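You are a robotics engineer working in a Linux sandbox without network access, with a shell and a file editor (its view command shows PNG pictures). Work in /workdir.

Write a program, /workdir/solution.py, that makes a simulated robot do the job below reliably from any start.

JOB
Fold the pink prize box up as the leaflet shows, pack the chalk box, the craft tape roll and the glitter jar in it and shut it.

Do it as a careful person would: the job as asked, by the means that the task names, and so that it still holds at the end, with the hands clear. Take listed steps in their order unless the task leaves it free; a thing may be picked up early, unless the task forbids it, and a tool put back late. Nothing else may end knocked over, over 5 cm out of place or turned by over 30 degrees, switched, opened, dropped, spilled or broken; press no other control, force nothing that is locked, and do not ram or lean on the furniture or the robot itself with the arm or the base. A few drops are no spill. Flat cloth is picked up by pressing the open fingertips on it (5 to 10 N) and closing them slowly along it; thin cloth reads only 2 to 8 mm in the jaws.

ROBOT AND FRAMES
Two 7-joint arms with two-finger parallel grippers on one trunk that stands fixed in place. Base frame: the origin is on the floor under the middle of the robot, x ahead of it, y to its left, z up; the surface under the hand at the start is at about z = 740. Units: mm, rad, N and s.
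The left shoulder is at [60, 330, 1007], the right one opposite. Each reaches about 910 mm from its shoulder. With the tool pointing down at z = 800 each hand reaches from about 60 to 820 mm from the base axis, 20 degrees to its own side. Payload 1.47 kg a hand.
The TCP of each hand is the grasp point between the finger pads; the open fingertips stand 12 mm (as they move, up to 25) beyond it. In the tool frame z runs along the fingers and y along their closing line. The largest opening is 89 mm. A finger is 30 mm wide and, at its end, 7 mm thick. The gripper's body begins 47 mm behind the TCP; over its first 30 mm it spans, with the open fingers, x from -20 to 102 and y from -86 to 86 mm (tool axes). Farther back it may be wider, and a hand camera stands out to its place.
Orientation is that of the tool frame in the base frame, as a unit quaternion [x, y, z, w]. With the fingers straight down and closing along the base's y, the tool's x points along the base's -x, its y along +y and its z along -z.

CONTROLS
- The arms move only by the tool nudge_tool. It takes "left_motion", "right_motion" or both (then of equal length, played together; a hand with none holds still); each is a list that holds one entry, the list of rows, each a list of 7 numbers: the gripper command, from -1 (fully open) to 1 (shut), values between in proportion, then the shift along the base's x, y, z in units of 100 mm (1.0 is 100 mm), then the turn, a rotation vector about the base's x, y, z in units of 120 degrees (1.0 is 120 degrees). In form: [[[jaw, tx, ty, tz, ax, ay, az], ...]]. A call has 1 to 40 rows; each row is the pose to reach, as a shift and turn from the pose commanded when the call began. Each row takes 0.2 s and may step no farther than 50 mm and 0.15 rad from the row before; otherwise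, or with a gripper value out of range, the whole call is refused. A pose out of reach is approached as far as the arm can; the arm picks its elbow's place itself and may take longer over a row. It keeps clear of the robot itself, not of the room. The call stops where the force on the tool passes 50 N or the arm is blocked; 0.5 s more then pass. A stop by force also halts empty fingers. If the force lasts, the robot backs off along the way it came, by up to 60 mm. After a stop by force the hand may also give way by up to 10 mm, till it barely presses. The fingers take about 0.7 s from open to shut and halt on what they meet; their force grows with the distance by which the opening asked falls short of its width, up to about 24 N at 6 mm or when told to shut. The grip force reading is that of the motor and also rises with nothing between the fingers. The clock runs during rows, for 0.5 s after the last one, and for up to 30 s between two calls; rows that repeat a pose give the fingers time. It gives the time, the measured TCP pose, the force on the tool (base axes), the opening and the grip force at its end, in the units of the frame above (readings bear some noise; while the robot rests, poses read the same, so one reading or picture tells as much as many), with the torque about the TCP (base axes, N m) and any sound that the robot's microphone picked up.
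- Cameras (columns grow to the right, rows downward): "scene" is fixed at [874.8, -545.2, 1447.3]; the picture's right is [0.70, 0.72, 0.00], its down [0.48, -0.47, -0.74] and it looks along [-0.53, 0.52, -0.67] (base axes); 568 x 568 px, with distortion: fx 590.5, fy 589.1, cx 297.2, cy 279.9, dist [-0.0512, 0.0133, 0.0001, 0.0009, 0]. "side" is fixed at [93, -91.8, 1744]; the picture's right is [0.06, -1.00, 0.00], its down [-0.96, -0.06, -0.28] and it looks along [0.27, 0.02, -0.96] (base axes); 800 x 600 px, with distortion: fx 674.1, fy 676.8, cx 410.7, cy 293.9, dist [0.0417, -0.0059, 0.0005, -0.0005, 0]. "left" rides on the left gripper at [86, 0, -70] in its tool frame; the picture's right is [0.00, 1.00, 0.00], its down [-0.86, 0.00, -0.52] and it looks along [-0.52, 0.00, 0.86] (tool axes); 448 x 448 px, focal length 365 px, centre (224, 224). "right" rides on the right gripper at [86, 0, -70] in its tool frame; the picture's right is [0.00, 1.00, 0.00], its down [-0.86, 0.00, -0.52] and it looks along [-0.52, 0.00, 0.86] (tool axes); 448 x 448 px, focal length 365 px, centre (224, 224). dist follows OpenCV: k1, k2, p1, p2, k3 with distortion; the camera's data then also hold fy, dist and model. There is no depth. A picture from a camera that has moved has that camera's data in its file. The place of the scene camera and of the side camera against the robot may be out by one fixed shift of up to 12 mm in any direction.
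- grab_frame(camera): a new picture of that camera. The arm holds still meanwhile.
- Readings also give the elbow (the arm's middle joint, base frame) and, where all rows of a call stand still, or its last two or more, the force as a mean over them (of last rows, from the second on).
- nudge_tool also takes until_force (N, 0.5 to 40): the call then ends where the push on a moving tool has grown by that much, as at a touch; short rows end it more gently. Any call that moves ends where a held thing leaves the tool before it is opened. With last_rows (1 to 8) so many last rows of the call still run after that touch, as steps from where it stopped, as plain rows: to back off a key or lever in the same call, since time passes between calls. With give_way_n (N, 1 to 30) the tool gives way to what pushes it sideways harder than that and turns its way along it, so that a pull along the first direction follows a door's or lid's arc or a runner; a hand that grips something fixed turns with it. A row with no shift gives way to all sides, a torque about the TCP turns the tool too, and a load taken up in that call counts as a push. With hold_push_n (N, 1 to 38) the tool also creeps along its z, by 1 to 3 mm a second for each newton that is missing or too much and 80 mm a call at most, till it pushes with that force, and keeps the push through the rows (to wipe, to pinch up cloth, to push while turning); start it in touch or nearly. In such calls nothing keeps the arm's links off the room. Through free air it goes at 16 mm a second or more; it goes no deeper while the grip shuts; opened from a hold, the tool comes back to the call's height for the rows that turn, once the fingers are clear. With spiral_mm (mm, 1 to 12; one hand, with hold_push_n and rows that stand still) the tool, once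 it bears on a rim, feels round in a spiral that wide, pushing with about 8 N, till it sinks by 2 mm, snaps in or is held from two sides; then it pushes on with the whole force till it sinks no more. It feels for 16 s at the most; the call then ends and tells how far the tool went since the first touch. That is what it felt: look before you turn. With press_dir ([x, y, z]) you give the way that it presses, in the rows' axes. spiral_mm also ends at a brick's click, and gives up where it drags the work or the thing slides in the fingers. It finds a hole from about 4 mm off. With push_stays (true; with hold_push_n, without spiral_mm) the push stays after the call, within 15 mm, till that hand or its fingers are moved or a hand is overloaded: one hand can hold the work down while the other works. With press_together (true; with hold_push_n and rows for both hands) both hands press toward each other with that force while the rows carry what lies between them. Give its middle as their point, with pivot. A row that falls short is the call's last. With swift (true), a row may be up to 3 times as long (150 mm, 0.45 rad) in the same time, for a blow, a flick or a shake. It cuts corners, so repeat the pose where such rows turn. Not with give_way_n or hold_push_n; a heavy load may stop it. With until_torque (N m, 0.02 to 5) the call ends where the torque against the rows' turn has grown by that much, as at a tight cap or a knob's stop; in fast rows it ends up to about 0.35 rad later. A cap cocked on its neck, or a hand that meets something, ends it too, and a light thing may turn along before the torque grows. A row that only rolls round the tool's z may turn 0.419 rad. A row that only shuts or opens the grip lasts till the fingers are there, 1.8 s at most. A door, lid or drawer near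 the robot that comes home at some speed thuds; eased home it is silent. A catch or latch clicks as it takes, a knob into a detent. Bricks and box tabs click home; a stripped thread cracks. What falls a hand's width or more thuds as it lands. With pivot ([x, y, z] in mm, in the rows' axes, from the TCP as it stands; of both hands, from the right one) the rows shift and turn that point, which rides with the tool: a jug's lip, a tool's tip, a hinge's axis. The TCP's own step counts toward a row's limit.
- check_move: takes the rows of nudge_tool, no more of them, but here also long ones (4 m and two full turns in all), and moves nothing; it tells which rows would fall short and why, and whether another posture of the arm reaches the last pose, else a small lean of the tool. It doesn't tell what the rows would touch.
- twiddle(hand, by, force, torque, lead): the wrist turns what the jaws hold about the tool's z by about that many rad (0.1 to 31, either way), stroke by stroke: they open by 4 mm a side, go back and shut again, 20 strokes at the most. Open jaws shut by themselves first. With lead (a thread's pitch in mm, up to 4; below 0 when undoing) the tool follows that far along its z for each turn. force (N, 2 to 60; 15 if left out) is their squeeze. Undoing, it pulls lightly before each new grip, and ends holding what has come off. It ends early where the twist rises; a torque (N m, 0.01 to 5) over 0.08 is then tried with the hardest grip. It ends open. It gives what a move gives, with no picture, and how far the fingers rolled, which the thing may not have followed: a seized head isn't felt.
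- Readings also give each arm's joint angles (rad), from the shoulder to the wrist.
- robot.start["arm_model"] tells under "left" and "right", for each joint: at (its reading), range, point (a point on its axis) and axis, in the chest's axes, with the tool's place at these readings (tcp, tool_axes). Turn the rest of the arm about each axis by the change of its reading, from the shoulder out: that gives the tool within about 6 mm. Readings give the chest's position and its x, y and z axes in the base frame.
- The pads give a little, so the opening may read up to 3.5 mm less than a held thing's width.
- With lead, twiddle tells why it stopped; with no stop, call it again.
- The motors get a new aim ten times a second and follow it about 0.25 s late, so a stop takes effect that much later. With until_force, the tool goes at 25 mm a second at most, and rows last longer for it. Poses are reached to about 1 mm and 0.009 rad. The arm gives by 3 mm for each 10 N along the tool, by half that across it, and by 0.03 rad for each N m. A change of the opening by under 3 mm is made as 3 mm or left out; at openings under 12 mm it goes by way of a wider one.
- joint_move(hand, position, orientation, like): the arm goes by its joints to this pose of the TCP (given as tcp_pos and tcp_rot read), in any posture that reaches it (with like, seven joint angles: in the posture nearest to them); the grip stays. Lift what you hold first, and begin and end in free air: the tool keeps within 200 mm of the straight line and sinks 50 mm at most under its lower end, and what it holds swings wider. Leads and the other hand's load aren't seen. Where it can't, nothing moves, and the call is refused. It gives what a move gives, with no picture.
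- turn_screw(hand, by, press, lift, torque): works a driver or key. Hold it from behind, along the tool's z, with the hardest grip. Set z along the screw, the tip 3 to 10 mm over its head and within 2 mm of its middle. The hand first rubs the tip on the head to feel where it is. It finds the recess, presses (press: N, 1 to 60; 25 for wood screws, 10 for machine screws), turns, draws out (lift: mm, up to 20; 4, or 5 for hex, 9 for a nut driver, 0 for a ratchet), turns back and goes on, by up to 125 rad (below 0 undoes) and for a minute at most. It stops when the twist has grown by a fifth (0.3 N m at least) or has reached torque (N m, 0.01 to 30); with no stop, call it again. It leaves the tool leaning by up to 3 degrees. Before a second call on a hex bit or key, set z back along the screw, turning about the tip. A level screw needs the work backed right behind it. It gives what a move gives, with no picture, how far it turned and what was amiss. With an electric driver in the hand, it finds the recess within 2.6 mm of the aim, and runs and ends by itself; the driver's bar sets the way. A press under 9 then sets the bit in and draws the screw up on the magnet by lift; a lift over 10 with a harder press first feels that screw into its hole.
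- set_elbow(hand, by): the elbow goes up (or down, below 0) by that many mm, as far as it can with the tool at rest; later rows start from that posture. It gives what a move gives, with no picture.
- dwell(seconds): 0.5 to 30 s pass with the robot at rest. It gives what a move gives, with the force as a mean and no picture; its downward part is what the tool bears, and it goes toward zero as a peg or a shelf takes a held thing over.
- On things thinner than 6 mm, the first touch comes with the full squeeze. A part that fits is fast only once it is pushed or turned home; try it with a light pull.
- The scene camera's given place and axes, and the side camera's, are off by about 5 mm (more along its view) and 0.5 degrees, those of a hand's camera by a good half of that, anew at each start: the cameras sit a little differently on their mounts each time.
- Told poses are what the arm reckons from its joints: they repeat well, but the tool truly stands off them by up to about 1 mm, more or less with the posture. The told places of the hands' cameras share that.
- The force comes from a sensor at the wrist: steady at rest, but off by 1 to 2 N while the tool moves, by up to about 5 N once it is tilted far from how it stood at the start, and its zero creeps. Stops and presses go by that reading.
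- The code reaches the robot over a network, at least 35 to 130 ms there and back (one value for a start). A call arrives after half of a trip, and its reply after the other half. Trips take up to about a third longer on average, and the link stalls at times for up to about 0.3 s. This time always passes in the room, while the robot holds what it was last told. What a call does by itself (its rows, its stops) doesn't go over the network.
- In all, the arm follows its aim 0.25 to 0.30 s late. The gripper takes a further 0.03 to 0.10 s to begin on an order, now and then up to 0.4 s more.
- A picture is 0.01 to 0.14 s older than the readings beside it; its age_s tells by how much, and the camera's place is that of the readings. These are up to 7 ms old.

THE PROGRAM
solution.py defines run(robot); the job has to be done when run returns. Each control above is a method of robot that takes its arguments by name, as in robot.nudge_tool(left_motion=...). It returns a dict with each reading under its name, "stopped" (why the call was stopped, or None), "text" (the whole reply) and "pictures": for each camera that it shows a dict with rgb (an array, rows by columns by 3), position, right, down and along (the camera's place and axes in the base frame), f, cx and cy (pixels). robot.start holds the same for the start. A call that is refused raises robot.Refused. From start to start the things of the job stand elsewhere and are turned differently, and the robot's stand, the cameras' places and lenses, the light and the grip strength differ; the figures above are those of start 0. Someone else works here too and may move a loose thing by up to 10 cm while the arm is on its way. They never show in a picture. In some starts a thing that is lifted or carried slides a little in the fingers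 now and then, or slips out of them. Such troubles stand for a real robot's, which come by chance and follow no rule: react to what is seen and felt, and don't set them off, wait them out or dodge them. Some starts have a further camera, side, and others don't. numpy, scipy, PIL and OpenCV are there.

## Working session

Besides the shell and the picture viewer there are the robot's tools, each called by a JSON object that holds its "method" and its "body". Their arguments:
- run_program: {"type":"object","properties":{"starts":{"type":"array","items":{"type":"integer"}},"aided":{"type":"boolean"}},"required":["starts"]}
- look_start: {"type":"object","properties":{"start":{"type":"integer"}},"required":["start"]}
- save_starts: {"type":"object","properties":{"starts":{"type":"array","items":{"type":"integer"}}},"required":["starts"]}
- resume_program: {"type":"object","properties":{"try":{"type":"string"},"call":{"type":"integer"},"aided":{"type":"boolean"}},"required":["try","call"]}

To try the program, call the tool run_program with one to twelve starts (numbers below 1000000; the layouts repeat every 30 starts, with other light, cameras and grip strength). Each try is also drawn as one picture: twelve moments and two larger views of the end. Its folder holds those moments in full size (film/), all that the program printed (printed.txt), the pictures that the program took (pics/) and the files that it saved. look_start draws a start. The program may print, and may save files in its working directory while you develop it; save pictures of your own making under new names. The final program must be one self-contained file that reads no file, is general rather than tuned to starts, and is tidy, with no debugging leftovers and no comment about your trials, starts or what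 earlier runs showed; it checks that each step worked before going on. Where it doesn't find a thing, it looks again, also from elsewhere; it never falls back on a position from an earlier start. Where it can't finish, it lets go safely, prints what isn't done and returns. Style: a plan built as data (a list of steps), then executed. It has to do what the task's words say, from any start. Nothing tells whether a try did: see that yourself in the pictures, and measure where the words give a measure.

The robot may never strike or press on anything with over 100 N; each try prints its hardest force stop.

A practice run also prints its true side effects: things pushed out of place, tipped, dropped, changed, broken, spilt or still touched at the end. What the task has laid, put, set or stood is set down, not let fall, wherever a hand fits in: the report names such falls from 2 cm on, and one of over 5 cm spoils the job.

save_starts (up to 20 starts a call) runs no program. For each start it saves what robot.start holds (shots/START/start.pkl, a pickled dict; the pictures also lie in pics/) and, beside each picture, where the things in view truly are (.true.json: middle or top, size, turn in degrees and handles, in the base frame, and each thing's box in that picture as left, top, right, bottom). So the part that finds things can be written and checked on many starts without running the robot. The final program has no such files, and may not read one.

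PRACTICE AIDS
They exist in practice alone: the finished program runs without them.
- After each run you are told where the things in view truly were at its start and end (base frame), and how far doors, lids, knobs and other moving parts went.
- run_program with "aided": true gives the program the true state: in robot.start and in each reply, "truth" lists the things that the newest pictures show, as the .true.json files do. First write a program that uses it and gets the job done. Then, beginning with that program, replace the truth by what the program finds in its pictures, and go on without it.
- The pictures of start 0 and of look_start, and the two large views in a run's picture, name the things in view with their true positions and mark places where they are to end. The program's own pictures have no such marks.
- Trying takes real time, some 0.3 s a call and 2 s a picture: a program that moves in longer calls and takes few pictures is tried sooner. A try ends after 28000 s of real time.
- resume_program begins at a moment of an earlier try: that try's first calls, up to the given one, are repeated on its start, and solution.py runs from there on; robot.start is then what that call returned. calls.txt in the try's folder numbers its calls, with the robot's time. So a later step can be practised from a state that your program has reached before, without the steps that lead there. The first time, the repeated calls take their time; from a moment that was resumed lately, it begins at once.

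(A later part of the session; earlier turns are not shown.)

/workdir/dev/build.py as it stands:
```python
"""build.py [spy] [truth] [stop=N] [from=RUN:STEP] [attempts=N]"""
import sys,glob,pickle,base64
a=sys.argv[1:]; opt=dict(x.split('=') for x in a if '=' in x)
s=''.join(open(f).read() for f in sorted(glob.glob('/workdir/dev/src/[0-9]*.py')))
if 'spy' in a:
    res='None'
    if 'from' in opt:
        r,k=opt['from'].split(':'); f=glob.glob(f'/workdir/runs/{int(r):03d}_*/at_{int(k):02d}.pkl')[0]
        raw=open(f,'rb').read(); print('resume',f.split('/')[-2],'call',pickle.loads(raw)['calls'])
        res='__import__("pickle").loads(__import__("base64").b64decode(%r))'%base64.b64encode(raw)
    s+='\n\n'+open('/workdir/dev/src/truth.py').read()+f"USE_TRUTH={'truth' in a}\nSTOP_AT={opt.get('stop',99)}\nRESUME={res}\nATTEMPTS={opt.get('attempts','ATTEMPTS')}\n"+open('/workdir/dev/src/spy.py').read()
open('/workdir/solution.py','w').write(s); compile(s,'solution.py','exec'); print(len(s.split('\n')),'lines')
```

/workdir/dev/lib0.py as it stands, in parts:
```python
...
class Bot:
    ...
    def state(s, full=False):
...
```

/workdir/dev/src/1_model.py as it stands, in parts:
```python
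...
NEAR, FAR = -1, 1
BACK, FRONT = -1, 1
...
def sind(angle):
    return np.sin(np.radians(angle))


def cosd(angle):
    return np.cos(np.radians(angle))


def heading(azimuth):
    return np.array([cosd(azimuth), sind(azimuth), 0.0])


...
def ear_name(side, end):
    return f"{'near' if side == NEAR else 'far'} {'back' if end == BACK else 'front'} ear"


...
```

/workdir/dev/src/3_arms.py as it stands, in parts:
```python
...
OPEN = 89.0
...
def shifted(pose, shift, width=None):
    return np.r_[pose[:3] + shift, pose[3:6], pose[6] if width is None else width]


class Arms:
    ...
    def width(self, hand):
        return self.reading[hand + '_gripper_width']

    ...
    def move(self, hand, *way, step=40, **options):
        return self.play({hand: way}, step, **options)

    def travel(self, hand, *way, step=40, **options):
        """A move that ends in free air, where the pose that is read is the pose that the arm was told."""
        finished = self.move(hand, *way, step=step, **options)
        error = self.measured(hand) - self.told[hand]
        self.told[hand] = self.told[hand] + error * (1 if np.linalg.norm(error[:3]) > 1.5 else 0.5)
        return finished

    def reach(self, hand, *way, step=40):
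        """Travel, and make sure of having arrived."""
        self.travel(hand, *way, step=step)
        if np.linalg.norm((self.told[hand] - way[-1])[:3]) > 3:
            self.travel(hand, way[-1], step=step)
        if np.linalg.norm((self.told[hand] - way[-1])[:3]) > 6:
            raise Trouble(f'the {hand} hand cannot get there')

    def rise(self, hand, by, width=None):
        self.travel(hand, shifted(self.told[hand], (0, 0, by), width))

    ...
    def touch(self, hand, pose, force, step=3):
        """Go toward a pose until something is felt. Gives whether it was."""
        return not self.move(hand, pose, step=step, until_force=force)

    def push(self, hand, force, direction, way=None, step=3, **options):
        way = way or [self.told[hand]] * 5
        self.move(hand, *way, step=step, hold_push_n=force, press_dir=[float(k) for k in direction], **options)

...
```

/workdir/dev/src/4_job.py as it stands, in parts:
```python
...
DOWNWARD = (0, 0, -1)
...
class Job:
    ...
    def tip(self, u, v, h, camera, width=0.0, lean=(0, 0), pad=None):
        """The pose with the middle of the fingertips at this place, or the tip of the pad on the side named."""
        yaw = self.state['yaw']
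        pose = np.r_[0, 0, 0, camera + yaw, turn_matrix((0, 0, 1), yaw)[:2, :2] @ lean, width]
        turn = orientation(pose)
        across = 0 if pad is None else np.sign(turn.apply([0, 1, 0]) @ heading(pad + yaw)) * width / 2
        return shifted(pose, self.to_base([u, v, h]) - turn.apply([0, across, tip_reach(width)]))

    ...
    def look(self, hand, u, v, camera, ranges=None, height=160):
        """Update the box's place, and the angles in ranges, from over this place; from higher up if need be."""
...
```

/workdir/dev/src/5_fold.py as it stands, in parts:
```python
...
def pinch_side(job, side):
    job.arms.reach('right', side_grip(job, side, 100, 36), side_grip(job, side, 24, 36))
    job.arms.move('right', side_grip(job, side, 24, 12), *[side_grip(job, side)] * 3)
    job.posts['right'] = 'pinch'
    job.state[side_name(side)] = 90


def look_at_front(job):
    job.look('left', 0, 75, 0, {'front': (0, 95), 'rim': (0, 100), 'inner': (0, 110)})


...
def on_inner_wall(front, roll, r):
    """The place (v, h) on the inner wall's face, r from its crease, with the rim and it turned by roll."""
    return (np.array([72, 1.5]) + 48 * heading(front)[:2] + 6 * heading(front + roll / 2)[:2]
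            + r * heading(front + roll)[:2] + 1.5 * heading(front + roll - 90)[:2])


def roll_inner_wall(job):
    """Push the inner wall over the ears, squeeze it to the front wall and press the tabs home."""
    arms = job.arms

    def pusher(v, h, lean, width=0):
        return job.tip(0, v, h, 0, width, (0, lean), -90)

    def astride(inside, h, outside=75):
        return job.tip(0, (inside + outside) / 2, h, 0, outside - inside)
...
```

```bash
cd /workdir && cat dev/e10.py | tail -50; cat runs/020_start0/log.txt | cut -c1-230 | tail -42
```

```text
    return np.array([72, 1.5]) + 48 * d(F) + 6 * d(F + TI / 2) + s * d(F + TI) + 1.5 * d(F + TI - 90)

def pitched(b, pose, a, v0):
    p, R, w = pose
    Q = b.Y * rx(a) * b.Y.inv(); o = b.W((0, v0, 0))
    return (o + Q.apply(p - o), Q * R, w)

def main(b):
    lift(b, 'right', 80)
    b.snap('scene'); b.frame()
    Rr = ori(-90, -90, 25)
    def S(su, z, w): return b.at((su * 86.5, -28 - (z - 24) * 0.47, z), Rr, w)
    b.go(left=[b.at((0, 190, 140), ori(0), 50)], right=[S(1, 85, 36)], quiet=True)
    b.one('right', [S(1, 24, 36), S(1, 24, 12)] + [S(1, 24, 0)] * 3, tag='square')
    b.one('right', [S(1, 24, 30)] * 2 + [S(1, 85, 36), S(-1, 85, 36)], tag='off')
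    b.frame()
    b.one('right', [S(-1, 24, 36), S(-1, 24, 12)] + [S(-1, 24, 0)] * 3, tag='pinch')
    G = S(-1, 24, 0)
    b.one('right', [pitched(b, G, a, -72) for a in (3, 6, 9, 12, 14)], tag='tilt')
    b.snap('scene')
    def K(v, z, lean, w): return b.at((0, v, z), ori(0, 90, lean), w)
    def A(a, w=8, r=72): return K(72 + r * cosd(a), 1.5 + r * sind(a), 90 - a, w)
    b.one('left', [K(187, 103, 45, 50)], quiet=True)
    b.one('left', [K(137, 53, 45, 50)], step=15, tag='under')
    t = np.linspace(0, 1, 7)[1:]
    b.go(left=[K(137 - 14 * k, 53, 45, 50 - 42 * k) for k in t], right=[pitched(b, G, 14 * (1 - k), -72) for k in t], tag='level')
    b.one('left', [A(a) for a in range(50, 91, 5)], tag='90')
    b.one('left', [K(66, 73, -4, 8)], tag='94')
    wait(b, 8)
    b.snap('scene')
    b.one('left', [A(a) for a in range(90, 54, -5)] + [A(55, 30)] * 2 + [A(55, 30, 130)], tag='off')
    def P(c, lean, w=0):
        R = ori(0, 90, lean)
        return b.at((0, c[0] + 3, c[1]), R, w, -side_of(R, 90))
    b.one('left', [P((175, 90), 40), P((150, 55), 40)], tag='behind')
    for F, TI, lean in ((50, 5, 40), (65, 25, 30), (80, 40, 15), (91, 55, 8), (91, 75, 8), (91, 90, 8)):
        b.one('left', [P(chain(F, TI, 30), lean)], step=6, tag=(F, TI))
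    c = chain(91, 90) - [3, 0]
    b.one('left', [P(c, 0), P(c, 0, 42), P(c, 8, 42)], step=6, tag='open', y=-1)
    for F, TI, lean in ((91, 110, 8), (91, 125, 6), (90, 140, 4), (90, 155, 0), (90, 168, 0)):
        c = chain(F, TI)
        b.one('left', [P(c - [3, 0], lean, 75 - c[0])], step=5, tag=(F, TI), y=-1)
        if np.linalg.norm(b.force('left')) > 25: break
    b.snap('scene')
    b.one('left', [b.at((0, 69, 22), ori(0), 12)] + [b.at((0, 69, 22), ori(0), 0)] * 4, tag='pinch')
    wait(b, 2)
    b.one('left', [b.at((0, 69, 22), ori(0), 30)] * 3, tag='open')
    b.one('left', [b.at((0, 69, 100), ori(0), 30)], tag='up')
    b.snap('left')
    b.snap('scene')
#2 snap 01 scene SR=84 T=1 bL=78 bR=78 fL=76 fR=76 ~box=413,-155,750,y179,t0
#4 square r (86.1,-27.3,24.5) e0.8 F(-0.7,0.8,2.1) w3 | SL=90 ~box=413,-154,749,y179,t0
#5 off r (-87.2,-56.8,84.5) e0.7 F(-0.7,0.3,-0.6) w36 | 
#6 pinch r (-87.2,-27.8,24.2) e0.7 F(-0.6,0.1,-0.1) w3 | SR=90 ~box=412,-154,750,y179,t0
#7 tilt r (-86.4,-34.3,34.6) e1.3 F(-1.8,1.1,2.4) w3 | B=13 ~box=413,-156,767,y179,t14
#8 snap 02 scene B=13 SR=90 T=1 bL=78 bR=78 fL=76 fR=76 ~box=413,-156,767,y179,t14
#10 under l (0.2,136.6,53.6) e0.8 F(0.4,0.4,0.1) w50 | 
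#11 level l (0.7,123.4,53.3) e0.9 F(0.5,2.3,-1.3) w9 | B=1 F=35 I=6 SR=91 T=8 bR=77 fL=77 fR=87 ~box=414,-156,752,y178,t1
#11 level r (-86.3,-28.4,24.5) e0.7 F(-1.0,-2.8,2.1) w3 | 
#12 90 l (0.8,72.3,73.7) e1.0 F(0.3,0.9,-0.6) w9 | F=83 I=4 SL=80 SR=90 T=5 fL=88 fR=89 ~box=414,-155,750,y178,t1
#13 94 l (0.6,66.2,73.5) e0.8 F(-0.4,1.2,-0.1) w8 | F=89 fL=89 fR=90 ~box=414,-154,750,y179,t1
#15 snap 03 scene B=1 F=89 I=4 SL=80 SR=90 T=5 bL=78 bR=77 fL=89 fR=90 ~box=414,-154,751,y179,t1
#16 off l (0.3,146.6,108.1) e0.4 F(0.4,0.5,0.2) w30 | F=50 I=1 T=1 fL=79 fR=87 ~box=413,-153,750,y179,t1
#17 behind l (0.4,152.8,54.4) e0.8 F(0.2,0.4,0.1) w0 | F=49 ~box=413,-154,750,y179,t1
#18 (50, 5) l (0.4,127.4,67.3) e0.9 F(0.3,0.8,0.0) w0 | F=56 fL=80 fR=88 ~box=413,-154,751,y179,t1
#19 (65, 25) l (1.0,97.6,81.1) e1.2 F(0.1,0.8,-0.2) w0 | F=77 I=2 T=2 fL=86 fR=89
#20 (80, 40) l (0.3,68.8,80.9) e0.8 F(0.8,2.4,0.2) w0 | F=91 I=8 SL=79 T=9 fL=91 fR=90 ~box=413,-155,751,y179,t1
#21 (91, 55) l (1.0,49.2,73.1) e2.2 F(0.4,4.7,1.7) w0 | I=13 T=34 fL=96 fR=94 ~box=414,-157,750,y178,t1
#22 (91, 75) l (0.9,43.0,64.7) e2.4 F(-0.4,4.4,3.2) w0 | B=0 SL=81 T=50 fL=98 fR=95 ~box=414,-157,750,y178,t0
#23 (91, 90) l (1.4,39.6,57.3) e2.9 F(-0.0,2.5,4.1) w0 | SL=84 T=65
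#24 open l (0.4,78.9,50.9) e2.6 F(0.4,-0.8,3.1) w43 | F=89 I=10 SL=86 T=72 fL=94 fR=90 ~box=413,-155,749,y179,t0
#25 (91, 110) l (0.7,73.0,42.4) e3.6 F(0.4,-0.2,4.3) w34 | F=90 SL=89 T=86 fL=95
#26 (91, 125) l (0.7,72.8,37.2) e4.2 F(-0.3,-0.6,4.5) w32 | I=11 SL=90 T=97 fL=91
#27 (90, 140) l (1.4,72.3,33.5) e5.2 F(-0.1,-0.4,5.9) w28 | I=24 T=98 fL=90 ~box=413,-155,750,y179,t0
#28 (90, 155) l (1.6,75.0,30.8) e5.0 F(-0.5,3.5,8.7) w17 | F=91 I=56 ~box=413,-155,749,y179,t0
#29 (90, 168) l (0.7,72.1,27.7) e5.4 F(-0.7,-1.5,6.8) w18 | F=90 I=58 ~box=413,-155,750,y179,t0
#30 snap 04 scene F=90 I=58 SL=90 SR=90 T=98 bL=78 bR=77 fL=90 fR=90 ~box=413,-155,750,y179,t0
#31 pinch l (0.9,65.0,27.9) e7.0 F(-0.2,-1.1,8.6) w17 | F=89 I=61 T=97 ~box=413,-154,749,y179,t0
#33 open l (0.3,66.6,24.2) e3.1 F(0.1,-2.3,3.1) w30 | F=88 I=53 ~box=413,-154,750,y179,t0
#34 up l (0.7,68.5,100.5) e1.0 F(0.2,-0.1,0.0) w30 | F=52 I=34 SL=88 T=57 fL=85 fR=87
#35 snap 05 left F=52 I=34 SL=88 SR=90 T=57 bL=78 bR=77 fL=85 fR=87 ~box=413,-154,750,y179,t0
#36 snap 06 scene F=52 I=34 SL=88 SR=90 T=57 bL=78 bR=77 fL=85 fR=87 ~box=413,-154,750,y179,t0
```

```bash
cd /workdir && python3 - <<'E'
p='dev/src/5_fold.py'; s=open(p).read()
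a=s.index('def roll_inner_wall(job):')
new='''def bend_inner_wall(job):
    """Stand the front wall up and bend the inner wall level, ending with the left hand astride both."""
    arms = job.arms

    def pusher(v, h, lean, width=0):
        return job.tip(0, v, h, 0, width, (0, lean), -90)

    def behind(a, width=OPEN):
        return job.tip(0, 74 + 48 * cosd(a), max(4, 48 * sind(a) - 9), 0, width, (0, 20), 90)

    front, rolled = job.state['front'], job.state['rim'] + job.state['inner']
    if rolled < 60:
        first = max(15, front - 18)
        v, h = on_inner_wall(first, rolled, 30)
        arms.reach('left', pusher(v + 25, h + 50, 40), pusher(v + 6, h + 4, 40))
        stages = ((50, 5, 40), (65, 25, 30), (80, 40, 15), (91, 55, 8), (91, 75, 8), (91, 90, 8))
        arms.move('left', *[pusher(*(on_inner_wall(angle, max(roll, rolled), 30) + (3, 0)), lean)
                            for angle, roll, lean in stages if angle > first], step=6)
        v, h = on_inner_wall(91, 90, 28)
        arms.move('left', pusher(v - 3, h, 0), pusher(v - 3, h, 0, 42), pusher(v - 3, h, 8, 42), step=6)
    else:
        outside = shifted(behind(front), 10 * heading(90 + job.state['yaw']))
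        arms.reach('left', shifted(outside, (0, 0, 80)), outside)
        arms.move('left', *[behind(a) for a in np.linspace(front, 89, 8)], behind(89, 65), behind(89, 42), step=5)
    for roll, lean in ((110, 8), (125, 6)):
        v, h = on_inner_wall(91, roll, 28)
        arms.move('left', pusher(v, h, lean, 75 - v), step=5)


def squeeze_inner_wall(job):
    """Bring the inner wall's foot to the front wall. Its tabs scrape the floor, so it is pinched very low."""
    arms = job.arms

    def astride(inside, h, outside=75):
        return job.tip(0, (inside + outside) / 2, h, 0, outside - inside)

    arms.move('left', astride(43, 32), astride(44, 11), step=4)
    for h in (5, 2.5, 7, 1):
        arms.move('left', astride(47, h + 1), astride(52, h), astride(57, h), astride(62, h), astride(62, h),
                  *[job.tip(0, 68.5, h, 0)] * 4, step=3)
        together = arms.width('left') < 13
        arms.move('left', *[astride(46, h + 3, 76)] * 3)
        if together:
            break
    arms.travel('left', job.tip(0, 66, 25, 0, 30), job.tip(0, 69, 80, 0, 30))


def roll_inner_wall(job):
    """Push the inner wall over the ears, squeeze it to the front wall and press the tabs home."""
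    arms = job.arms
    if job.posts['right'] != 'pinch':
        look_at_front(job)
        pinch_side(job, NEAR)
    arms.heard = ''
    if job.state['front'] < 80 or job.state['rim'] + job.state['inner'] < 150:
        bend_inner_wall(job)
        squeeze_inner_wall(job)
    job.state.update(front=89.5, rim=85, inner=95)
    job.look('left', 0, 50, 0, {'front': (0, 95)})
    if job.state['front'] < 80:
        look_at_front(job)
        return 1
    arms.reach('left', job.tip(0, 68, 80, 0), job.tip(0, 68, 62, 0))
    if arms.touch('left', job.tip(0, 68, 42, 0), 5, step=2):
        arms.push('left', 13, DOWNWARD)
        arms.push('left', 20 + 5 * job.attempt, DOWNWARD)
    arms.rise('left', 40)
    if 'click' not in arms.heard and not job.attempt:
        return 1
    job.state.update(front=89.5, rim=93, inner=87)
    job.state.update(dict.fromkeys([*map(side_name, (NEAR, FAR)), ear_name(NEAR, FRONT), ear_name(FAR, FRONT)], 90))
    job.play = {ear_name(side, BACK): 2 for side in (NEAR, FAR)}
    return 0


'''
open(p,'w').write(s[:a]+new)
E
python3 dev/build.py spy truth from=31:7 attempts=2
```

```text
resume 031_start1 call 167
1481 lines
```

{"method": "resume_program", "body": {"try": "031_start1", "call": 167, "aided": true}}

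```text
start 1: the program crashed; ended at 629 s after 144 calls; force stops 0; side effects: none; picture: runs/033_start1/film.png
truly, at the start (base frame, mm): pink prize box middle [523.0, -214.0, 749.0], turned 176.0 degrees; chalk box middle [562.0, 198.0, 758.0], turned 138.0 degrees; pink prize box inside top [523.0, -216.0, 751.0], turned 176.0 degrees; craft tape roll middle [613.0, 76.0, 758.0], turned 156.0 degrees; glitter jar middle [350.0, 37.0, 760.0], turned -173.0 degrees; pink prize box right side middle [413.0, -207.0, 749.0], turned to 0.0 degrees (shut 90.0, open 0.0); pink prize box right back ear middle [407.0, -302.0, 749.0], turned to 0.0 degrees (shut 90.0, open 0.0); pink prize box inner wall middle [533.0, -64.0, 749.0], turned to 0.0 degrees (shut 90.0, open 0.0); pink prize box right front ear middle [419.0, -110.0, 749.0], turned to -0.0 degrees (shut 90.0, open 0.0); pink prize box wall top middle [531.0, -91.0, 749.0], turned to -0.0 degrees (shut 90.0, open 0.0); pink prize box back wall middle [517.0, -310.0, 749.0], turned to -0.0 degrees (shut 90.0, open 0.0); project board middle [510.0, -155.0, 744.0], turned -90.0 degrees; pink prize box front wall middle [530.0, -119.0, 749.0], turned to -0.0 degrees (shut 90.0, open 0.0); pink prize box right lid wing middle [411.0, -396.0, 749.0], turned to 0.0 degrees (shut 90.0, open 0.0); pink prize box lid middle [511.0, -400.0, 749.0], turned to 0.0 degrees (shut 90.0, open 0.0); pink prize box left side middle [634.0, -221.0, 749.0], turned to 0.0 degrees (shut 90.0, open 0.0)
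truly, at the end (base frame, mm): pink prize box middle [521.0, -107.0, 794.0], turned 176.0 degrees; chalk box middle [565.0, 196.0, 758.0], turned 138.0 degrees; pink prize box inside top [520.0, -109.0, 795.0], turned 176.0 degrees; craft tape roll middle [616.0, 74.0, 758.0], turned 156.0 degrees; glitter jar middle [353.0, 35.0, 760.0], turned -173.0 degrees; pink prize box wall top middle [522.0, -84.0, 875.0], turned to 86.8 degrees (shut 90.0, open 0.0); pink prize box front wall middle [523.0, -66.0, 858.0], turned to 89.4 degrees (shut 90.0, open 0.0); pink prize box inner wall middle [523.0, -72.0, 854.0], turned to 92.3 degrees (shut 90.0, open 0.0); pink prize box right front ear middle [466.0, -65.0, 856.0], turned to 89.6 degrees (shut 90.0, open 0.0); pink prize box left front ear middle [581.0, -73.0, 857.0], turned to 89.6 degrees (shut 90.0, open 0.0); pink prize box right side middle [433.0, -116.0, 813.0], turned to 89.8 degrees (shut 90.0, open 0.0); pink prize box left side middle [606.0, -128.0, 813.0], turned to 89.1 degrees (shut 90.0, open 0.0); pink prize box lid flap middle [503.0, -353.0, 766.0], turned to 59.4 degrees (shut 90.0, open 0.0); pink prize box right back ear middle [456.0, -172.0, 770.0], turned to 87.1 degrees (shut 90.0, open 0.0); pink prize box left back ear middle [576.0, -180.0, 770.0], turned to 86.5 degrees (shut 90.0, open 0.0); project board middle [513.0, -157.0, 744.0], turned -90.0 degrees
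truly, parts that move: pink prize box right side turns from 90 (shut) to 0 (open) degrees: 0 at the start, 0 to 91.3 on the way, 89.8 at the end; pink prize box right back ear turns from 90 (shut) to 0 (open) degrees: 0 at the start, 0 to 87.8 on the way, 87.1 at the end; pink prize box inner wall turns from 90 (shut) to 0 (open) degrees: 0 at the start, 0 to 108.8 on the way, 92.3 at the end; pink prize box right front ear turns from 90 (shut) to 0 (open) degrees: -0 at the start, -0 to 91.4 on the way, 89.6 at the end; pink prize box wall top turns from 90 (shut) to 0 (open) degrees: -0 at the start, -0 to 96.7 on the way, 86.8 at the end; pink prize box back wall turns from 90 (shut) to 0 (open) degrees: -0 at the start, -0.3 to 90.5 on the way, 38.9 at the end; pink prize box front wall turns from 90 (shut) to 0 (open) degrees: -0 at the start, -0 to 90.6 on the way, 89.4 at the end; pink prize box right lid wing turns from 90 (shut) to 0 (open) degrees: 0 at the start, 0 to 151.3 on the way, 90.3 at the end
Traceback (most recent call last):
  File "solution.py", line 1476, in run
    try: _run(Spy(robot))
         ~~~~^^^^^^^^^^^^
  File "solution.py", line 1327, in run
    while left_to_do and carry_out(job, left_to_do[0]):
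                         ~~~~~~~~~^^^^^^^^^^^^^^^^^^^^
  File "solution.py", line 1315, in carry_out
    miss, shaken = step.action(job, *step.details), False
                   ~~~~~~~~~~~^^^^^^^^^^^^^^^^^^^^
  File "solution.py", line 1466, in act
    m = step.action(job, *a)
  File "solution.py", line 1107, in set_tray_down
    look_at_lid(job, {'floor': (0, 60), 'back': (0, 70)})
    ~~~~~~~~~~~^^^^^^^^^^^^^^^^^^^^^^^^^^^^^^^^^^^^^^^^^^
  File "solution.py", line 988, in look_at_lid
    job.look('left', 0, 0, 90, ranges, height=210)
    ~~~~~~~~^^^^^^^^^^^^^^^^^^^^^^^^^^^^^^^^^^^^^^
  File "solution.py", line 1439, in _spy_look
    _look(job, hand, u, v, camera, ranges, height)
    ~~~~~^^^^^^^^^^^^^^^^^^^^^^^^^^^^^^^^^^^^^^^^^
  File "solution.py", line 633, in look
    state = track(views, self.state, self.play, ranges or {}, reach)
  File "solution.py", line 371, in track
    state = search(views, state, reach, np.arange(-20, 21, 4) if far else (-2, 0, 2), 8 if far else 4, trusted)
  File "solution.py", line 352, in search
    edges = expected_edges(view, state, names, margin=int(reach * view.focal[0] / distance))
  File "solution.py", line 251, in expected_edges
    panel = np.concatenate([np.full(len(SHAPES[name].points), NAMES.index(name)) for name in names])
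ValueError: need at least one array to concatenate
```

```bash
cd /workdir && sed -n '22,$p' runs/033_start1/log.txt | cut -c1-200
```

```text
   look#188 err(-0.4,-0.8,-0.1) a0.70 SF=90/87 F=54/50 fN=93/89
   -> miss -14.7
== 8 roll the inner wall over and lock it try 0 call 188 t=381
#189 roll_inne:955 bend_inne:914 l(-0.5,148.9,49.5) F(0,1,0) w0 g23 | 
#190 roll_inne:955 bend_inne:916 l(1.2,40.2,57.5) F(0,3,4) w0 g22 el1152 | SF=88 F=91 T=66 I=12 fF=92 fN=91 ~=536,-223,-5.0
#191 roll_inne:955 bend_inne:919 l(0.2,55.9,53.5) F(-0,-1,3) w42 el1163 | F=87 T=76 I=10 fF=89 fN=89 ~=536,-220,-4.5
#192 roll_inne:955 bend_inne:926 l(0.3,56.8,43.3) F(0,-1,3) w36 el1159 | SF=89 F=88 T=92 fF=91 fN=90 ~=536,-220,-4.0
#193 roll_inne:955 bend_inne:926 l(0.4,57.7,39.6) F(-0,0,6) w33 el1154 | SF=90 T=97 I=13 ~=536,-219,-4.0
#194 roll_inne:956 squeeze_i:936 l(-0.4,58.4,12.7) F(-1,-2,2) w39 g3 el1125 | I=48 fF=90 ~=535,-219,-4.0
#195 roll_inne:956 squeeze_i:938 l(0.1,66.4,9.2) F(-3,0,8) w16 g22 el1130 | F=89 T=74 I=96 ~=535,-218,-3.5
#196 roll_inne:956 squeeze_i:941 l(-0.2,61.0,7.7) F(0,-2,-0) w30 el1122 | F=88 T=78 I=77
#197 roll_inne:956 squeeze_i:938 l(0.6,68.7,4.3) F(-1,1,4) w9 g23 el1127 | SF=89 F=90 T=71 I=109 ~=535,-219,-3.5
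#198 roll_inne:956 squeeze_i:941 l(-0.2,61.1,5.2) F(0,0,0) w30 el1122 | T=77 I=102
#199 roll_inne:956 squeeze_i:944 l(-0.1,68.8,80.0) F(-0,-0,0) w30 el1154 | 
#200 _spy_look:1439 look:631 l(0.1,50.1,159.5) F(-0,0,0) w89 el1138 | T=78 I=101 ~=535,-219,-4.0
   look#201 err(0.5,1.7,0.0) a0.88 F=93/90 T=85/78 I=95/101
#202 roll_inne:962 l(0.1,68.4,61.9) F(0,0,0) w0 g22 el1147 | ~=535,-219,-3.5
#203 roll_inne:963 touch:560 l(-0.0,68.1,51.4) F(0,0,1) w0 g23 el1143 | T=81 I=98 heard: click, click
#204 roll_inne:964 push:564 l(0.4,66.9,50.8) F(-4,4,13) w0 g22 el1142 | F=91 fF=91 ~=535,-219,-4.0
#205 roll_inne:965 push:564 l(0.6,66.3,50.4) F(-7,6,20) w0 g22 el1141 | T=87 I=92
#206 roll_inne:966 rise:553 l(-0.8,67.5,75.6) F(-0,0,1) w0 g23 el1149 | F=89 fF=90
   -> miss 0.0
== 9 bring the tray within reach of both hands try 0 call 206 t=417
#207 let_go:664 set_width:556 r(-87.3,-27.5,24.0) F(0,0,0) w32 | ~=535,-219,-3.5
#208 let_go:666 rise:553 r(-86.9,-28.1,109.8) F(-0,0,0) w32 | 
#209 draw_tray:994 park:671 r(-0.0,-355.2,190.6) F(0,0,0) w51 | 
#210 park:672 raise_elb:579 r(0.4,-354.4,190.4) F(0,0,0) w51 |  right hand out of reach, approached as far as the arm can: row 1
#211 draw_tray:998 l(1.0,190.5,169.5) F(0,0,0) w89 | lid=0
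#213 _spy_look:1439 look:631 l(-0.2,50.4,159.6) F(-0,0,0) w89 el1139 | 
   look#214 err(-0.1,-2.0,-0.0) a0.91 bN=92/88 T=93/87 I=87/92
#215 draw_tray:1005 pinch_fro:982 l(0.1,68.8,23.3) F(0,0,1) w36 el1135 | 
#216 draw_tray:1005 pinch_fro:983 l(0.7,69.0,21.5) F(-0,1,3) w10 g28 el1136 | F=90 I=93 ~=535,-218,-3.5
#217 draw_tray:1006 l(-25.0,198.2,21.7) F(0,-0,0) w10 g28 | ~=518,-88,-4.0
#218 let_go:664 set_width:556 l(0.1,69.2,22.0) F(0,-0,0) w32 | F=89 I=92 ~=518,-88,-3.5
#219 let_go:666 rise:553 l(-0.3,69.1,106.5) F(-0,0,-0) w32 | 
#220 _spy_look:1439 look:631 l(-0.3,49.8,160.2) F(-0,-0,0) w89 | 
   look#221 err(0.2,-1.4,-0.0) a0.89 bN=92/88
   -> miss 0.0
== 10 fold the back wall up try 0 call 221 t=442
#222 raise_bac:1023 r(-0.2,-308.8,135.9) F(0,-0,1) w51 | 
#223 raise_bac:1024 pinch_fro:982 l(0.9,69.3,21.8) F(-0,-0,0) w36 | 
#224 raise_bac:1024 pinch_fro:983 l(-0.0,68.7,21.6) F(1,-0,1) w10 g28 | F=90 I=93
#225 raise_bac:1025 l(0.0,73.4,21.6) F(-0,-0,0) w10 g28 | rock=12 ~=518,-78,-3.5
#226 raise_bac:1026 r(0.1,-292.2,30.1) F(0,-0,1) w51 | lid=-3 rock=11 ~=518,-79,-3.5
#227 raise_bac:1027 r(-0.4,-254.5,28.2) F(-0,-0,0) w51 | 
#228 raise_bac:1029 l(0.4,69.4,21.9) F(0,1,0) w10 g28 r(-0.7,-245.8,61.8) F(-0,-1,-0) w51 | lid=8 flap=1 T=88 rock=1 ~=518,-86,-4.0
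#229 raise_bac:1031 r(-0.5,-23.0,209.3) F(0,-1,1) w51 | B=89 lid=11 flap=2 ~=518,-87,-4.0
#230 raise_bac:1032 dwell:575 | B=90 lid=10 ~=517,-87,-4.0
#231 raise_bac:1033 r(-0.3,-225.1,108.2) F(0,-0,1) w51 | lid=0 flap=1 T=87 rock=0 ~=516,-109,-4.0
#232 raise_bac:1034 r(-0.3,-303.3,149.7) F(0,-0,0) w51 | ~=516,-107,-4.0
#233 let_go:664 set_width:556 l(-0.1,69.0,22.1) F(-0,0,-0) w32 | F=89 I=92
#234 let_go:666 rise:553 l(0.0,69.4,106.4) F(0,0,0) w32 | lid=-1 ~=516,-109,-4.0
#235 _spy_look:1439 look:631 l(0.3,-0.9,209.8) F(-0,0,-0) w89 | 
   look#236 err(1.8,21.3,-0.0) a0.85 B=42/90
   -> miss -64.5
== 11 fold the near wing in try 0 call 236 t=480
#237 lay_lid_d:1055 park:671 r(0.1,-355.3,189.8) F(0,0,0) w51 | 
#238 _spy_look:1439 look:631 l(-0.4,0.3,210.7) F(0,0,-0) w89 | B=40 ~=517,-87,-4.0
#240 _spy_look:1439 look:631 l(0.2,0.8,260.1) F(0,0,-0) w89 | 
   look failed
   look#241 err(-1.5,-21.5,-0.0) a0.40 B=90/40
#242 fold_wing:1072 lay_lid_d:1058 l(1.0,-72.7,94.6) F(0,0,0) w0 g20 | 
#243 fold_wing:1072 lay_lid_d:1059 l(0.0,-158.0,22.3) F(-0,0,0) w0 g22 el1134 | B=4 bN=87 rock=35 ~=517,-88,-4.0
#244 bear_on:641 touch:560 l(-0.4,-159.6,7.8) F(0,0,1) w0 g20 el1126 | B=0 lid=0 rock=39
#245 bear_on:645 push:564 l(0.4,-160.1,7.2) F(-9,9,28) w0 g22 el1126 | 
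#246 _spy_look:1439 look:631 r(-50.4,-254.9,149.8) F(0,0,1) w89 | ~=518,-88,-4.0
   look#247 err(0.7,-1.8,-0.3) a0.87
#248 fold_wing:1075 fold_flat:762 r(-109.0,-208.3,82.9) F(0,-0,0) w44 | 
#249 fold_wing:1075 fold_flat:764 r(-107.9,-207.6,9.3) F(0,-0,0) w44 | ~=518,-89,-4.0
#250 fold_flat:765 touch:560 r(-107.6,-207.8,2.8) F(0,-0,1) w44 | 
#251 fold_wing:1075 fold_flat:767 r(-100.7,-208.0,2.7) F(0,0,1) w44 | 
#252 prise:754 push:564 r(-97.8,-208.5,2.1) F(-13,0,6) w47 g7 | 
#253 prise:757 push:564 r(-86.8,-209.4,27.7) F(-10,-1,4) w46 g5 | wN=40 ~=519,-89,-4.0
#254 fold_wing:1075 fold_flat:769 r(-113.9,-206.5,30.3) F(0,-0,1) w30 | wN=16
#255 fold_wing:1075 fold_flat:773 r(-107.8,-209.2,4.7) F(0,-0,1) w30 | 
#256 prise:754 push:564 r(-101.3,-208.3,3.6) F(-7,2,2) w32 g4 | wN=15 ~=519,-89,-3.5
#257 prise:757 push:564 r(-92.8,-208.4,19.9) F(-6,0,1) w31 g4 | wN=42 ~=519,-90,-3.5 gl=353,35,760,t0
#258 fold_wing:1075 fold_flat:776 r(-76.0,-208.7,29.5) F(-4,-0,2) w31 | wN=71
#259 fold_wing:1075 fold_flat:780 r(-40.1,-208.3,19.3) F(-3,0,3) w24 | wN=150
#260 fold_flat:781 insist:572 r(-41.3,-207.4,19.1) F(-0,-1,4) w24 | ~=520,-90,-4.0
#261 fold_flat:781 insist:572 r(-42.1,-207.7,17.7) F(-0,1,4) w24 | wN=151
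#262 fold_flat:782 dwell:575 | ~=520,-90,-3.5 ch=565,196,758,t0 cr=616,74,758,t0
#263 fold_wing:1075 fold_flat:784 r(-76.1,-208.2,33.9) F(0,-0,1) w24 | wN=90
#264 fold_wing:1075 fold_flat:785 r(-81.1,-208.1,83.9) F(0,0,1) w24 | 
#265 _spy_look:1439 look:631 r(-49.8,-255.3,149.7) F(0,0,1) w88 | 
   look#266 err(0.7,-1.5,-0.3) a0.91 wN=91/90
   -> miss -1.3
== 12 fold the far wing in try 0 call 266 t=538
#267 _spy_look:1439 look:631 r(50.6,-254.3,149.6) F(0,0,1) w88 | 
   look#268 err(0.5,-1.3,0.0) a0.91
#269 fold_wing:1075 fold_flat:762 r(108.6,-207.9,81.7) F(0,-0,0) w44 | 
#270 fold_wing:1075 fold_flat:764 r(108.4,-207.8,10.5) F(0,0,1) w44 | ~=520,-91,-3.5
#271 fold_flat:765 touch:560 r(108.4,-207.7,2.1) F(0,0,1) w44 el1179 | 
#272 fold_wing:1075 fold_flat:767 r(100.3,-208.2,2.3) F(1,0,2) w44 | 
#273 prise:754 push:564 r(98.0,-208.6,3.7) F(11,-1,1) w46 g5 | wF=3
#274 prise:757 push:564 r(85.5,-208.6,30.4) F(8,-1,3) w46 g4 | wF=45 ~=520,-91,-4.0
#275 fold_wing:1075 fold_flat:769 r(114.3,-207.2,25.8) F(0,0,1) w30 el1172 | wF=19
#276 fold_wing:1075 fold_flat:773 r(107.6,-208.8,6.7) F(0,0,1) w30 el1173 | 
#277 prise:754 push:564 r(101.5,-208.0,9.0) F(6,1,2) w30 | wF=23
#278 prise:757 push:564 r(90.8,-208.2,24.4) F(5,0,0) w30 | wF=51
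#279 fold_wing:1075 fold_flat:776 r(75.4,-208.1,32.9) F(4,-0,1) w30 | wF=76
#280 fold_wing:1075 fold_flat:780 r(42.7,-208.4,18.7) F(2,-0,3) w24 | wF=151
#281 fold_flat:782 dwell:575 | wF=154
#282 fold_wing:1075 fold_flat:784 r(77.2,-208.7,30.0) F(0,0,1) w24 | wF=92 ~=521,-91,-4.0
#283 fold_wing:1075 fold_flat:785 r(81.8,-208.8,80.8) F(0,0,1) w24 | wF=91
#284 _spy_look:1439 look:631 r(49.9,-254.4,149.4) F(0,-0,1) w88 | 
   look#285 err(0.3,-1.3,-0.0) a0.94 wF=91/91
   -> miss -2.4
== 13 fold the flap in try 0 call 285 t=578
#286 _spy_look:1439 look:631 r(0.3,-255.6,149.9) F(0,0,1) w88 | ~=521,-92,-4.0
   look#287 err(0.5,-1.2,-0.1) a0.92
#288 fold_flap:1087 fold_flat:762 r(-0.3,-278.7,82.3) F(0,-0,1) w44 | 
#289 fold_flap:1087 fold_flat:764 r(0.6,-277.2,9.0) F(0,0,1) w44 | 
#290 fold_flat:765 touch:560 r(0.1,-277.4,2.6) F(-1,0,3) w44 | 
#291 fold_flap:1087 fold_flat:767 r(0.3,-271.0,3.1) F(0,-0,1) w44 | 
#292 prise:754 push:564 r(0.5,-268.1,2.3) F(-2,-12,2) w46 g6 | 
#293 prise:757 push:564 r(0.7,-256.3,29.9) F(-3,-10,5) w46 g6 | flap=46 ~=521,-91,-4.0
#294 fold_flap:1087 fold_flat:769 r(-0.4,-282.9,26.0) F(0,-0,1) w30 | flap=18
#295 fold_flap:1087 fold_flat:773 r(-0.2,-276.8,6.3) F(0,-0,1) w30 | 
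#296 prise:754 push:564 r(-0.0,-271.9,6.6) F(-1,-7,2) w31 g4 | flap=20
#297 prise:757 push:564 r(0.2,-262.2,22.3) F(-1,-6,2) w31 | flap=47
#298 fold_flap:1087 fold_flat:776 r(0.4,-245.7,30.7) F(0,-3,0) w30 | flap=75
#299 fold_flap:1087 fold_flat:780 r(-0.0,-232.5,34.8) F(0,-4,-0) w25 | flap=105
#300 fold_flat:781 insist:572 r(-0.1,-232.8,35.0) F(-0,-3,0) w24 | flap=104
#301 fold_flat:781 insist:572 r(-0.0,-233.9,34.9) F(0,-3,2) w24 | flap=103
#302 fold_flat:782 dwell:575 | 
#303 fold_flap:1087 fold_flat:784 r(-0.5,-259.1,26.3) F(-0,-0,1) w24 | flap=59 ~=522,-91,-4.0
#304 fold_flap:1087 fold_flat:785 r(-0.7,-264.7,85.4) F(0,-1,1) w24 | 
#305 _spy_look:1439 look:631 r(0.3,-254.6,149.2) F(0,0,1) w88 | 
   look#306 err(0.5,-0.8,-0.2) a0.93 flap=61/59
   -> miss -4.4
== 14 set the box on its floor try 0 call 306 t=620
#307 set_tray_:1101 park:671 r(0.4,-354.5,190.3) F(0,-0,1) w50 | 
#308 set_tray_:1104 rise:553 l(-5.8,-154.8,11.8) F(-0,0,0) w0 g21 el1131 | 
#309 set_tray_:1105 l(-0.2,-149.1,189.9) F(-0,0,0) w0 g21 | 
#310 _spy_look:1439 look:631 l(-0.2,-0.4,209.1) F(-0,0,0) w89 | 
Traceback (most recent call last):
  File "solution.py", line 1476, in run
    try: _run(Spy(robot))
         ~~~~^^^^^^^^^^^^
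  File "solution.py", line 1327, in run
    while left_to_do and carry_out(job, left_to_do[0]):
                         ~~~~~~~~~^^^^^^^^^^^^^^^^^^^^
  File "solution.py", line 1315, in carry_out
    miss, shaken = step.action(job, *step.details), False
                   ~~~~~~~~~~~^^^^^^^^^^^^^^^^^^^^
  File "solution.py", line 1466, in act
    m = step.action(job, *a)
  File "solution.py", line 1107, in set_tray_down
    look_at_lid(job, {'floor': (0, 60), 'back': (0, 70)})
    ~~~~~~~~~~~^^^^^^^^^^^^^^^^^^^^^^^^^^^^^^^^^^^^^^^^^^
  File "solution.py", line 988, in look_at_lid
    job.look('left', 0, 0, 90, ranges, height=210)
    ~~~~~~~~^^^^^^^^^^^^^^^^^^^^^^^^^^^^^^^^^^^^^^
  File "solution.py", line 1439, in _spy_look
    _look(job, hand, u, v, camera, ranges, height)
    ~~~~~^^^^^^^^^^^^^^^^^^^^^^^^^^^^^^^^^^^^^^^^^
  File "solution.py", line 633, in look
    state = track(views, self.state, self.play, ranges or {}, reach)
  File "solution.py", line 371, in track
    state = search(views, state, reach, np.arange(-20, 21, 4) if far else (-2, 0, 2), 8 if far else 4, trusted)
  File "solution.py", line 352, in search
    edges = expected_edges(view, state, names, margin=int(reach * view.focal[0] / distance))
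  File "solution.py", line 251, in expected_edges
    panel = np.concatenate([np.full(len(SHAPES[name].points), NAMES.index(name)) for name in names])
ValueError: need at least one array to concatenate
```

```bash
cd /workdir
sed -n 1,30p dev/e18.py; grep -n "def frame" -A16 dev/lib0.py; head -14 runs/028_start0/log.txt | cut -c1-200
```

```text
def main(b):
    b.snap('scene'); b.frame()
    b.cmd['left'][2] = 0; b.cmd['right'][2] = 30
    t = b.T['pink prize box lid']['centre']
    b.c[:2] = np.array(t[:2]) - b.Y.apply([0, -186.5, 0])[:2]
    hinge = np.array([0, -253.]); o = np.array([0, -1.]); r = 38
    def P(s, z, lean, w=24):
        R = ori(0, -90, lean)
        return b.at((*(hinge + s * o), z), R, w, side_of(R, -90))
    def A(a, q=r - 9, lean=30): return P(q * cosd(a) + 1.5 * sind(a), 1.5 + q * sind(a) - 1.5 * cosd(a), lean)
    y = side_of(ori(0), -90)
    b.one('right', [A(90, r - 11, 14), A(105), A(112)], step=5, tag='112', y=y)
    wait(b, 10)
    b.one('right', [A(a) for a in (100, 80, 60, 50)], step=8, tag='back', y=y)
    b.one('right', [P(50, 75, 30), b.at((0, -340, 150), ori(0, -90, 30), 0)], tag='up', y=y, sync=True)
    lift(b, 'left', 30)
    b.one('left', [b.at((0, -150, 170), ori(90, 90, 20), 0), b.at((0, 5, 170), ori(90), 0)], tag='over')
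    b.snap('scene')
    def Q(a): return b.at((0, -72 + 153 * cosd(a + 19.3), 4 + 153 * sind(a + 19.3)), ori(90), 0)
    b.one('left', [Q(a) for a in (42, 35, 28, 21, 14, 7, 0)], step=10, tag='rock')
    wait(b, 2)
    b.one('left', [b.at((0, 90, 100), ori(90, 90, 25), 40)], tag='up')
    b.snap('scene'); b.frame()
    L = ori(90, 90, 25)
    def H(z): return b.at((0, 74, z), L, 40)
    Rr = ori(0, -90, 50)
    def K(a, r=166): return b.at((0, -72 - r * cosd(a) - 5 * sind(a), 1.5 + r * sind(a) - 5 * cosd(a)), Rr, 0)
    b.go(left=[H(60)], right=[K(25, 280)], quiet=True)
    b.one('left', [H(40)], step=3, until_force=5, tag='rim')
42:    def frame(s):
43-        t = s.T['pink prize box']
44-        s.c = np.array([t['centre'][0], t['centre'][1], 748.0])
45-        a = [x for x in s.now if x['name'] in ('pink prize box front wall', 'pink prize box back wall')]
46-        s.Y = rz((t['yaw'] + 360) % 360 - 180)
47-    def state(s, full=False):
48-        o = {}
49-        for t in s.now:
50-            n = t['name'].replace('pink prize box ', '')
51-            if 'now' in t: o[SH.get(n, n)] = f"{t['now'] + 0.01:.0f}".replace('-0', '0')
52-            elif t['name'] == 'pink prize box': o['~box'] = "%d,%d,%d,y%d,t%d" % (*t['centre'], t['yaw'], t['tilt'])
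53-        out = ' '.join(f'{k}={v}' for k, v in sorted(o.items()) if (v != '0' if full else v != s.shown.get(k, '0')))
54-        s.shown.update(o)
55-        return out
56-    def W(s, p): return s.c + s.Y.apply(p)
57-    def B(s, p): return s.Y.inv().apply(np.array(p) - s.c)
58-    def at(s, p, R, w=0, y=0, x=0):
#1 snap 01 scene B=39 SL=90 SR=90 T=92 bL=90 bR=90 flap=73 wL=96 wR=91 ~box=417,-135,795,y179,t39
#2 112 r (0.1,-243.5,28.7) e0.2 F(-0.5,-3.4,-0.7) w24 | flap=108
#4 back r (-0.9,-270.4,21.6) e2.7 F(-0.2,-0.4,-1.4) w24 | flap=64
#5 up r (0.5,-339.9,150.9) e1.0 F(-0.2,0.1,-1.3) w0 | 
#7 over l (0.6,5.5,170.5) e1.1 F(-0.1,-0.3,0.0) w0 | F=89 I=87
#8 snap 02 scene B=39 F=89 I=87 SL=90 SR=90 T=92 bL=90 bR=90 flap=64 wL=96 ~box=417,-135,795,y179,t39
#9 rock l (0.4,72.9,54.3) e0.8 F(-0.2,-0.3,-0.3) w0 | B=41 ~box=417,-118,749,y179,t0
#11 up l (0.8,90.3,100.9) e1.2 F(-0.0,0.1,0.1) w40 | 
#12 snap 03 scene B=41 F=89 I=87 SL=90 SR=90 T=92 bL=90 bR=90 flap=64 ~box=417,-118,749,y179,t0
#13  l (0.3,73.5,59.7) e0.7 F(-0.1,0.2,0.1) w40 |  the right forearm leant on something, up to 22 N stopped in row 3 (right hand): the arm was blocked; the commanded pose is now the measured one
#13  r (-0.1,-329.0,119.9) e5.6 F(-0.8,0.5,-1.3) w0 |  the right forearm leant on something, up to 22 N stopped in row 3 (right hand): the arm was blocked; the commanded pose is now the measured one
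#14 rim l (0.5,74.3,48.8) e8.8 F(-0.1,0.9,0.8) w40 |  the right forearm leant on something, up to 8 N
#15 hold l (1.1,72.7,48.2) e1.6 F(-2.7,3.1,11.9) w41 | F=91 the right forearm leant on something, up to 7 N
#16 snap 04 scene B=41 F=91 I=87 SL=90 SR=90 T=92 bL=90 bR=90 flap=64 ~box=417,-118,749,y179,t0
```

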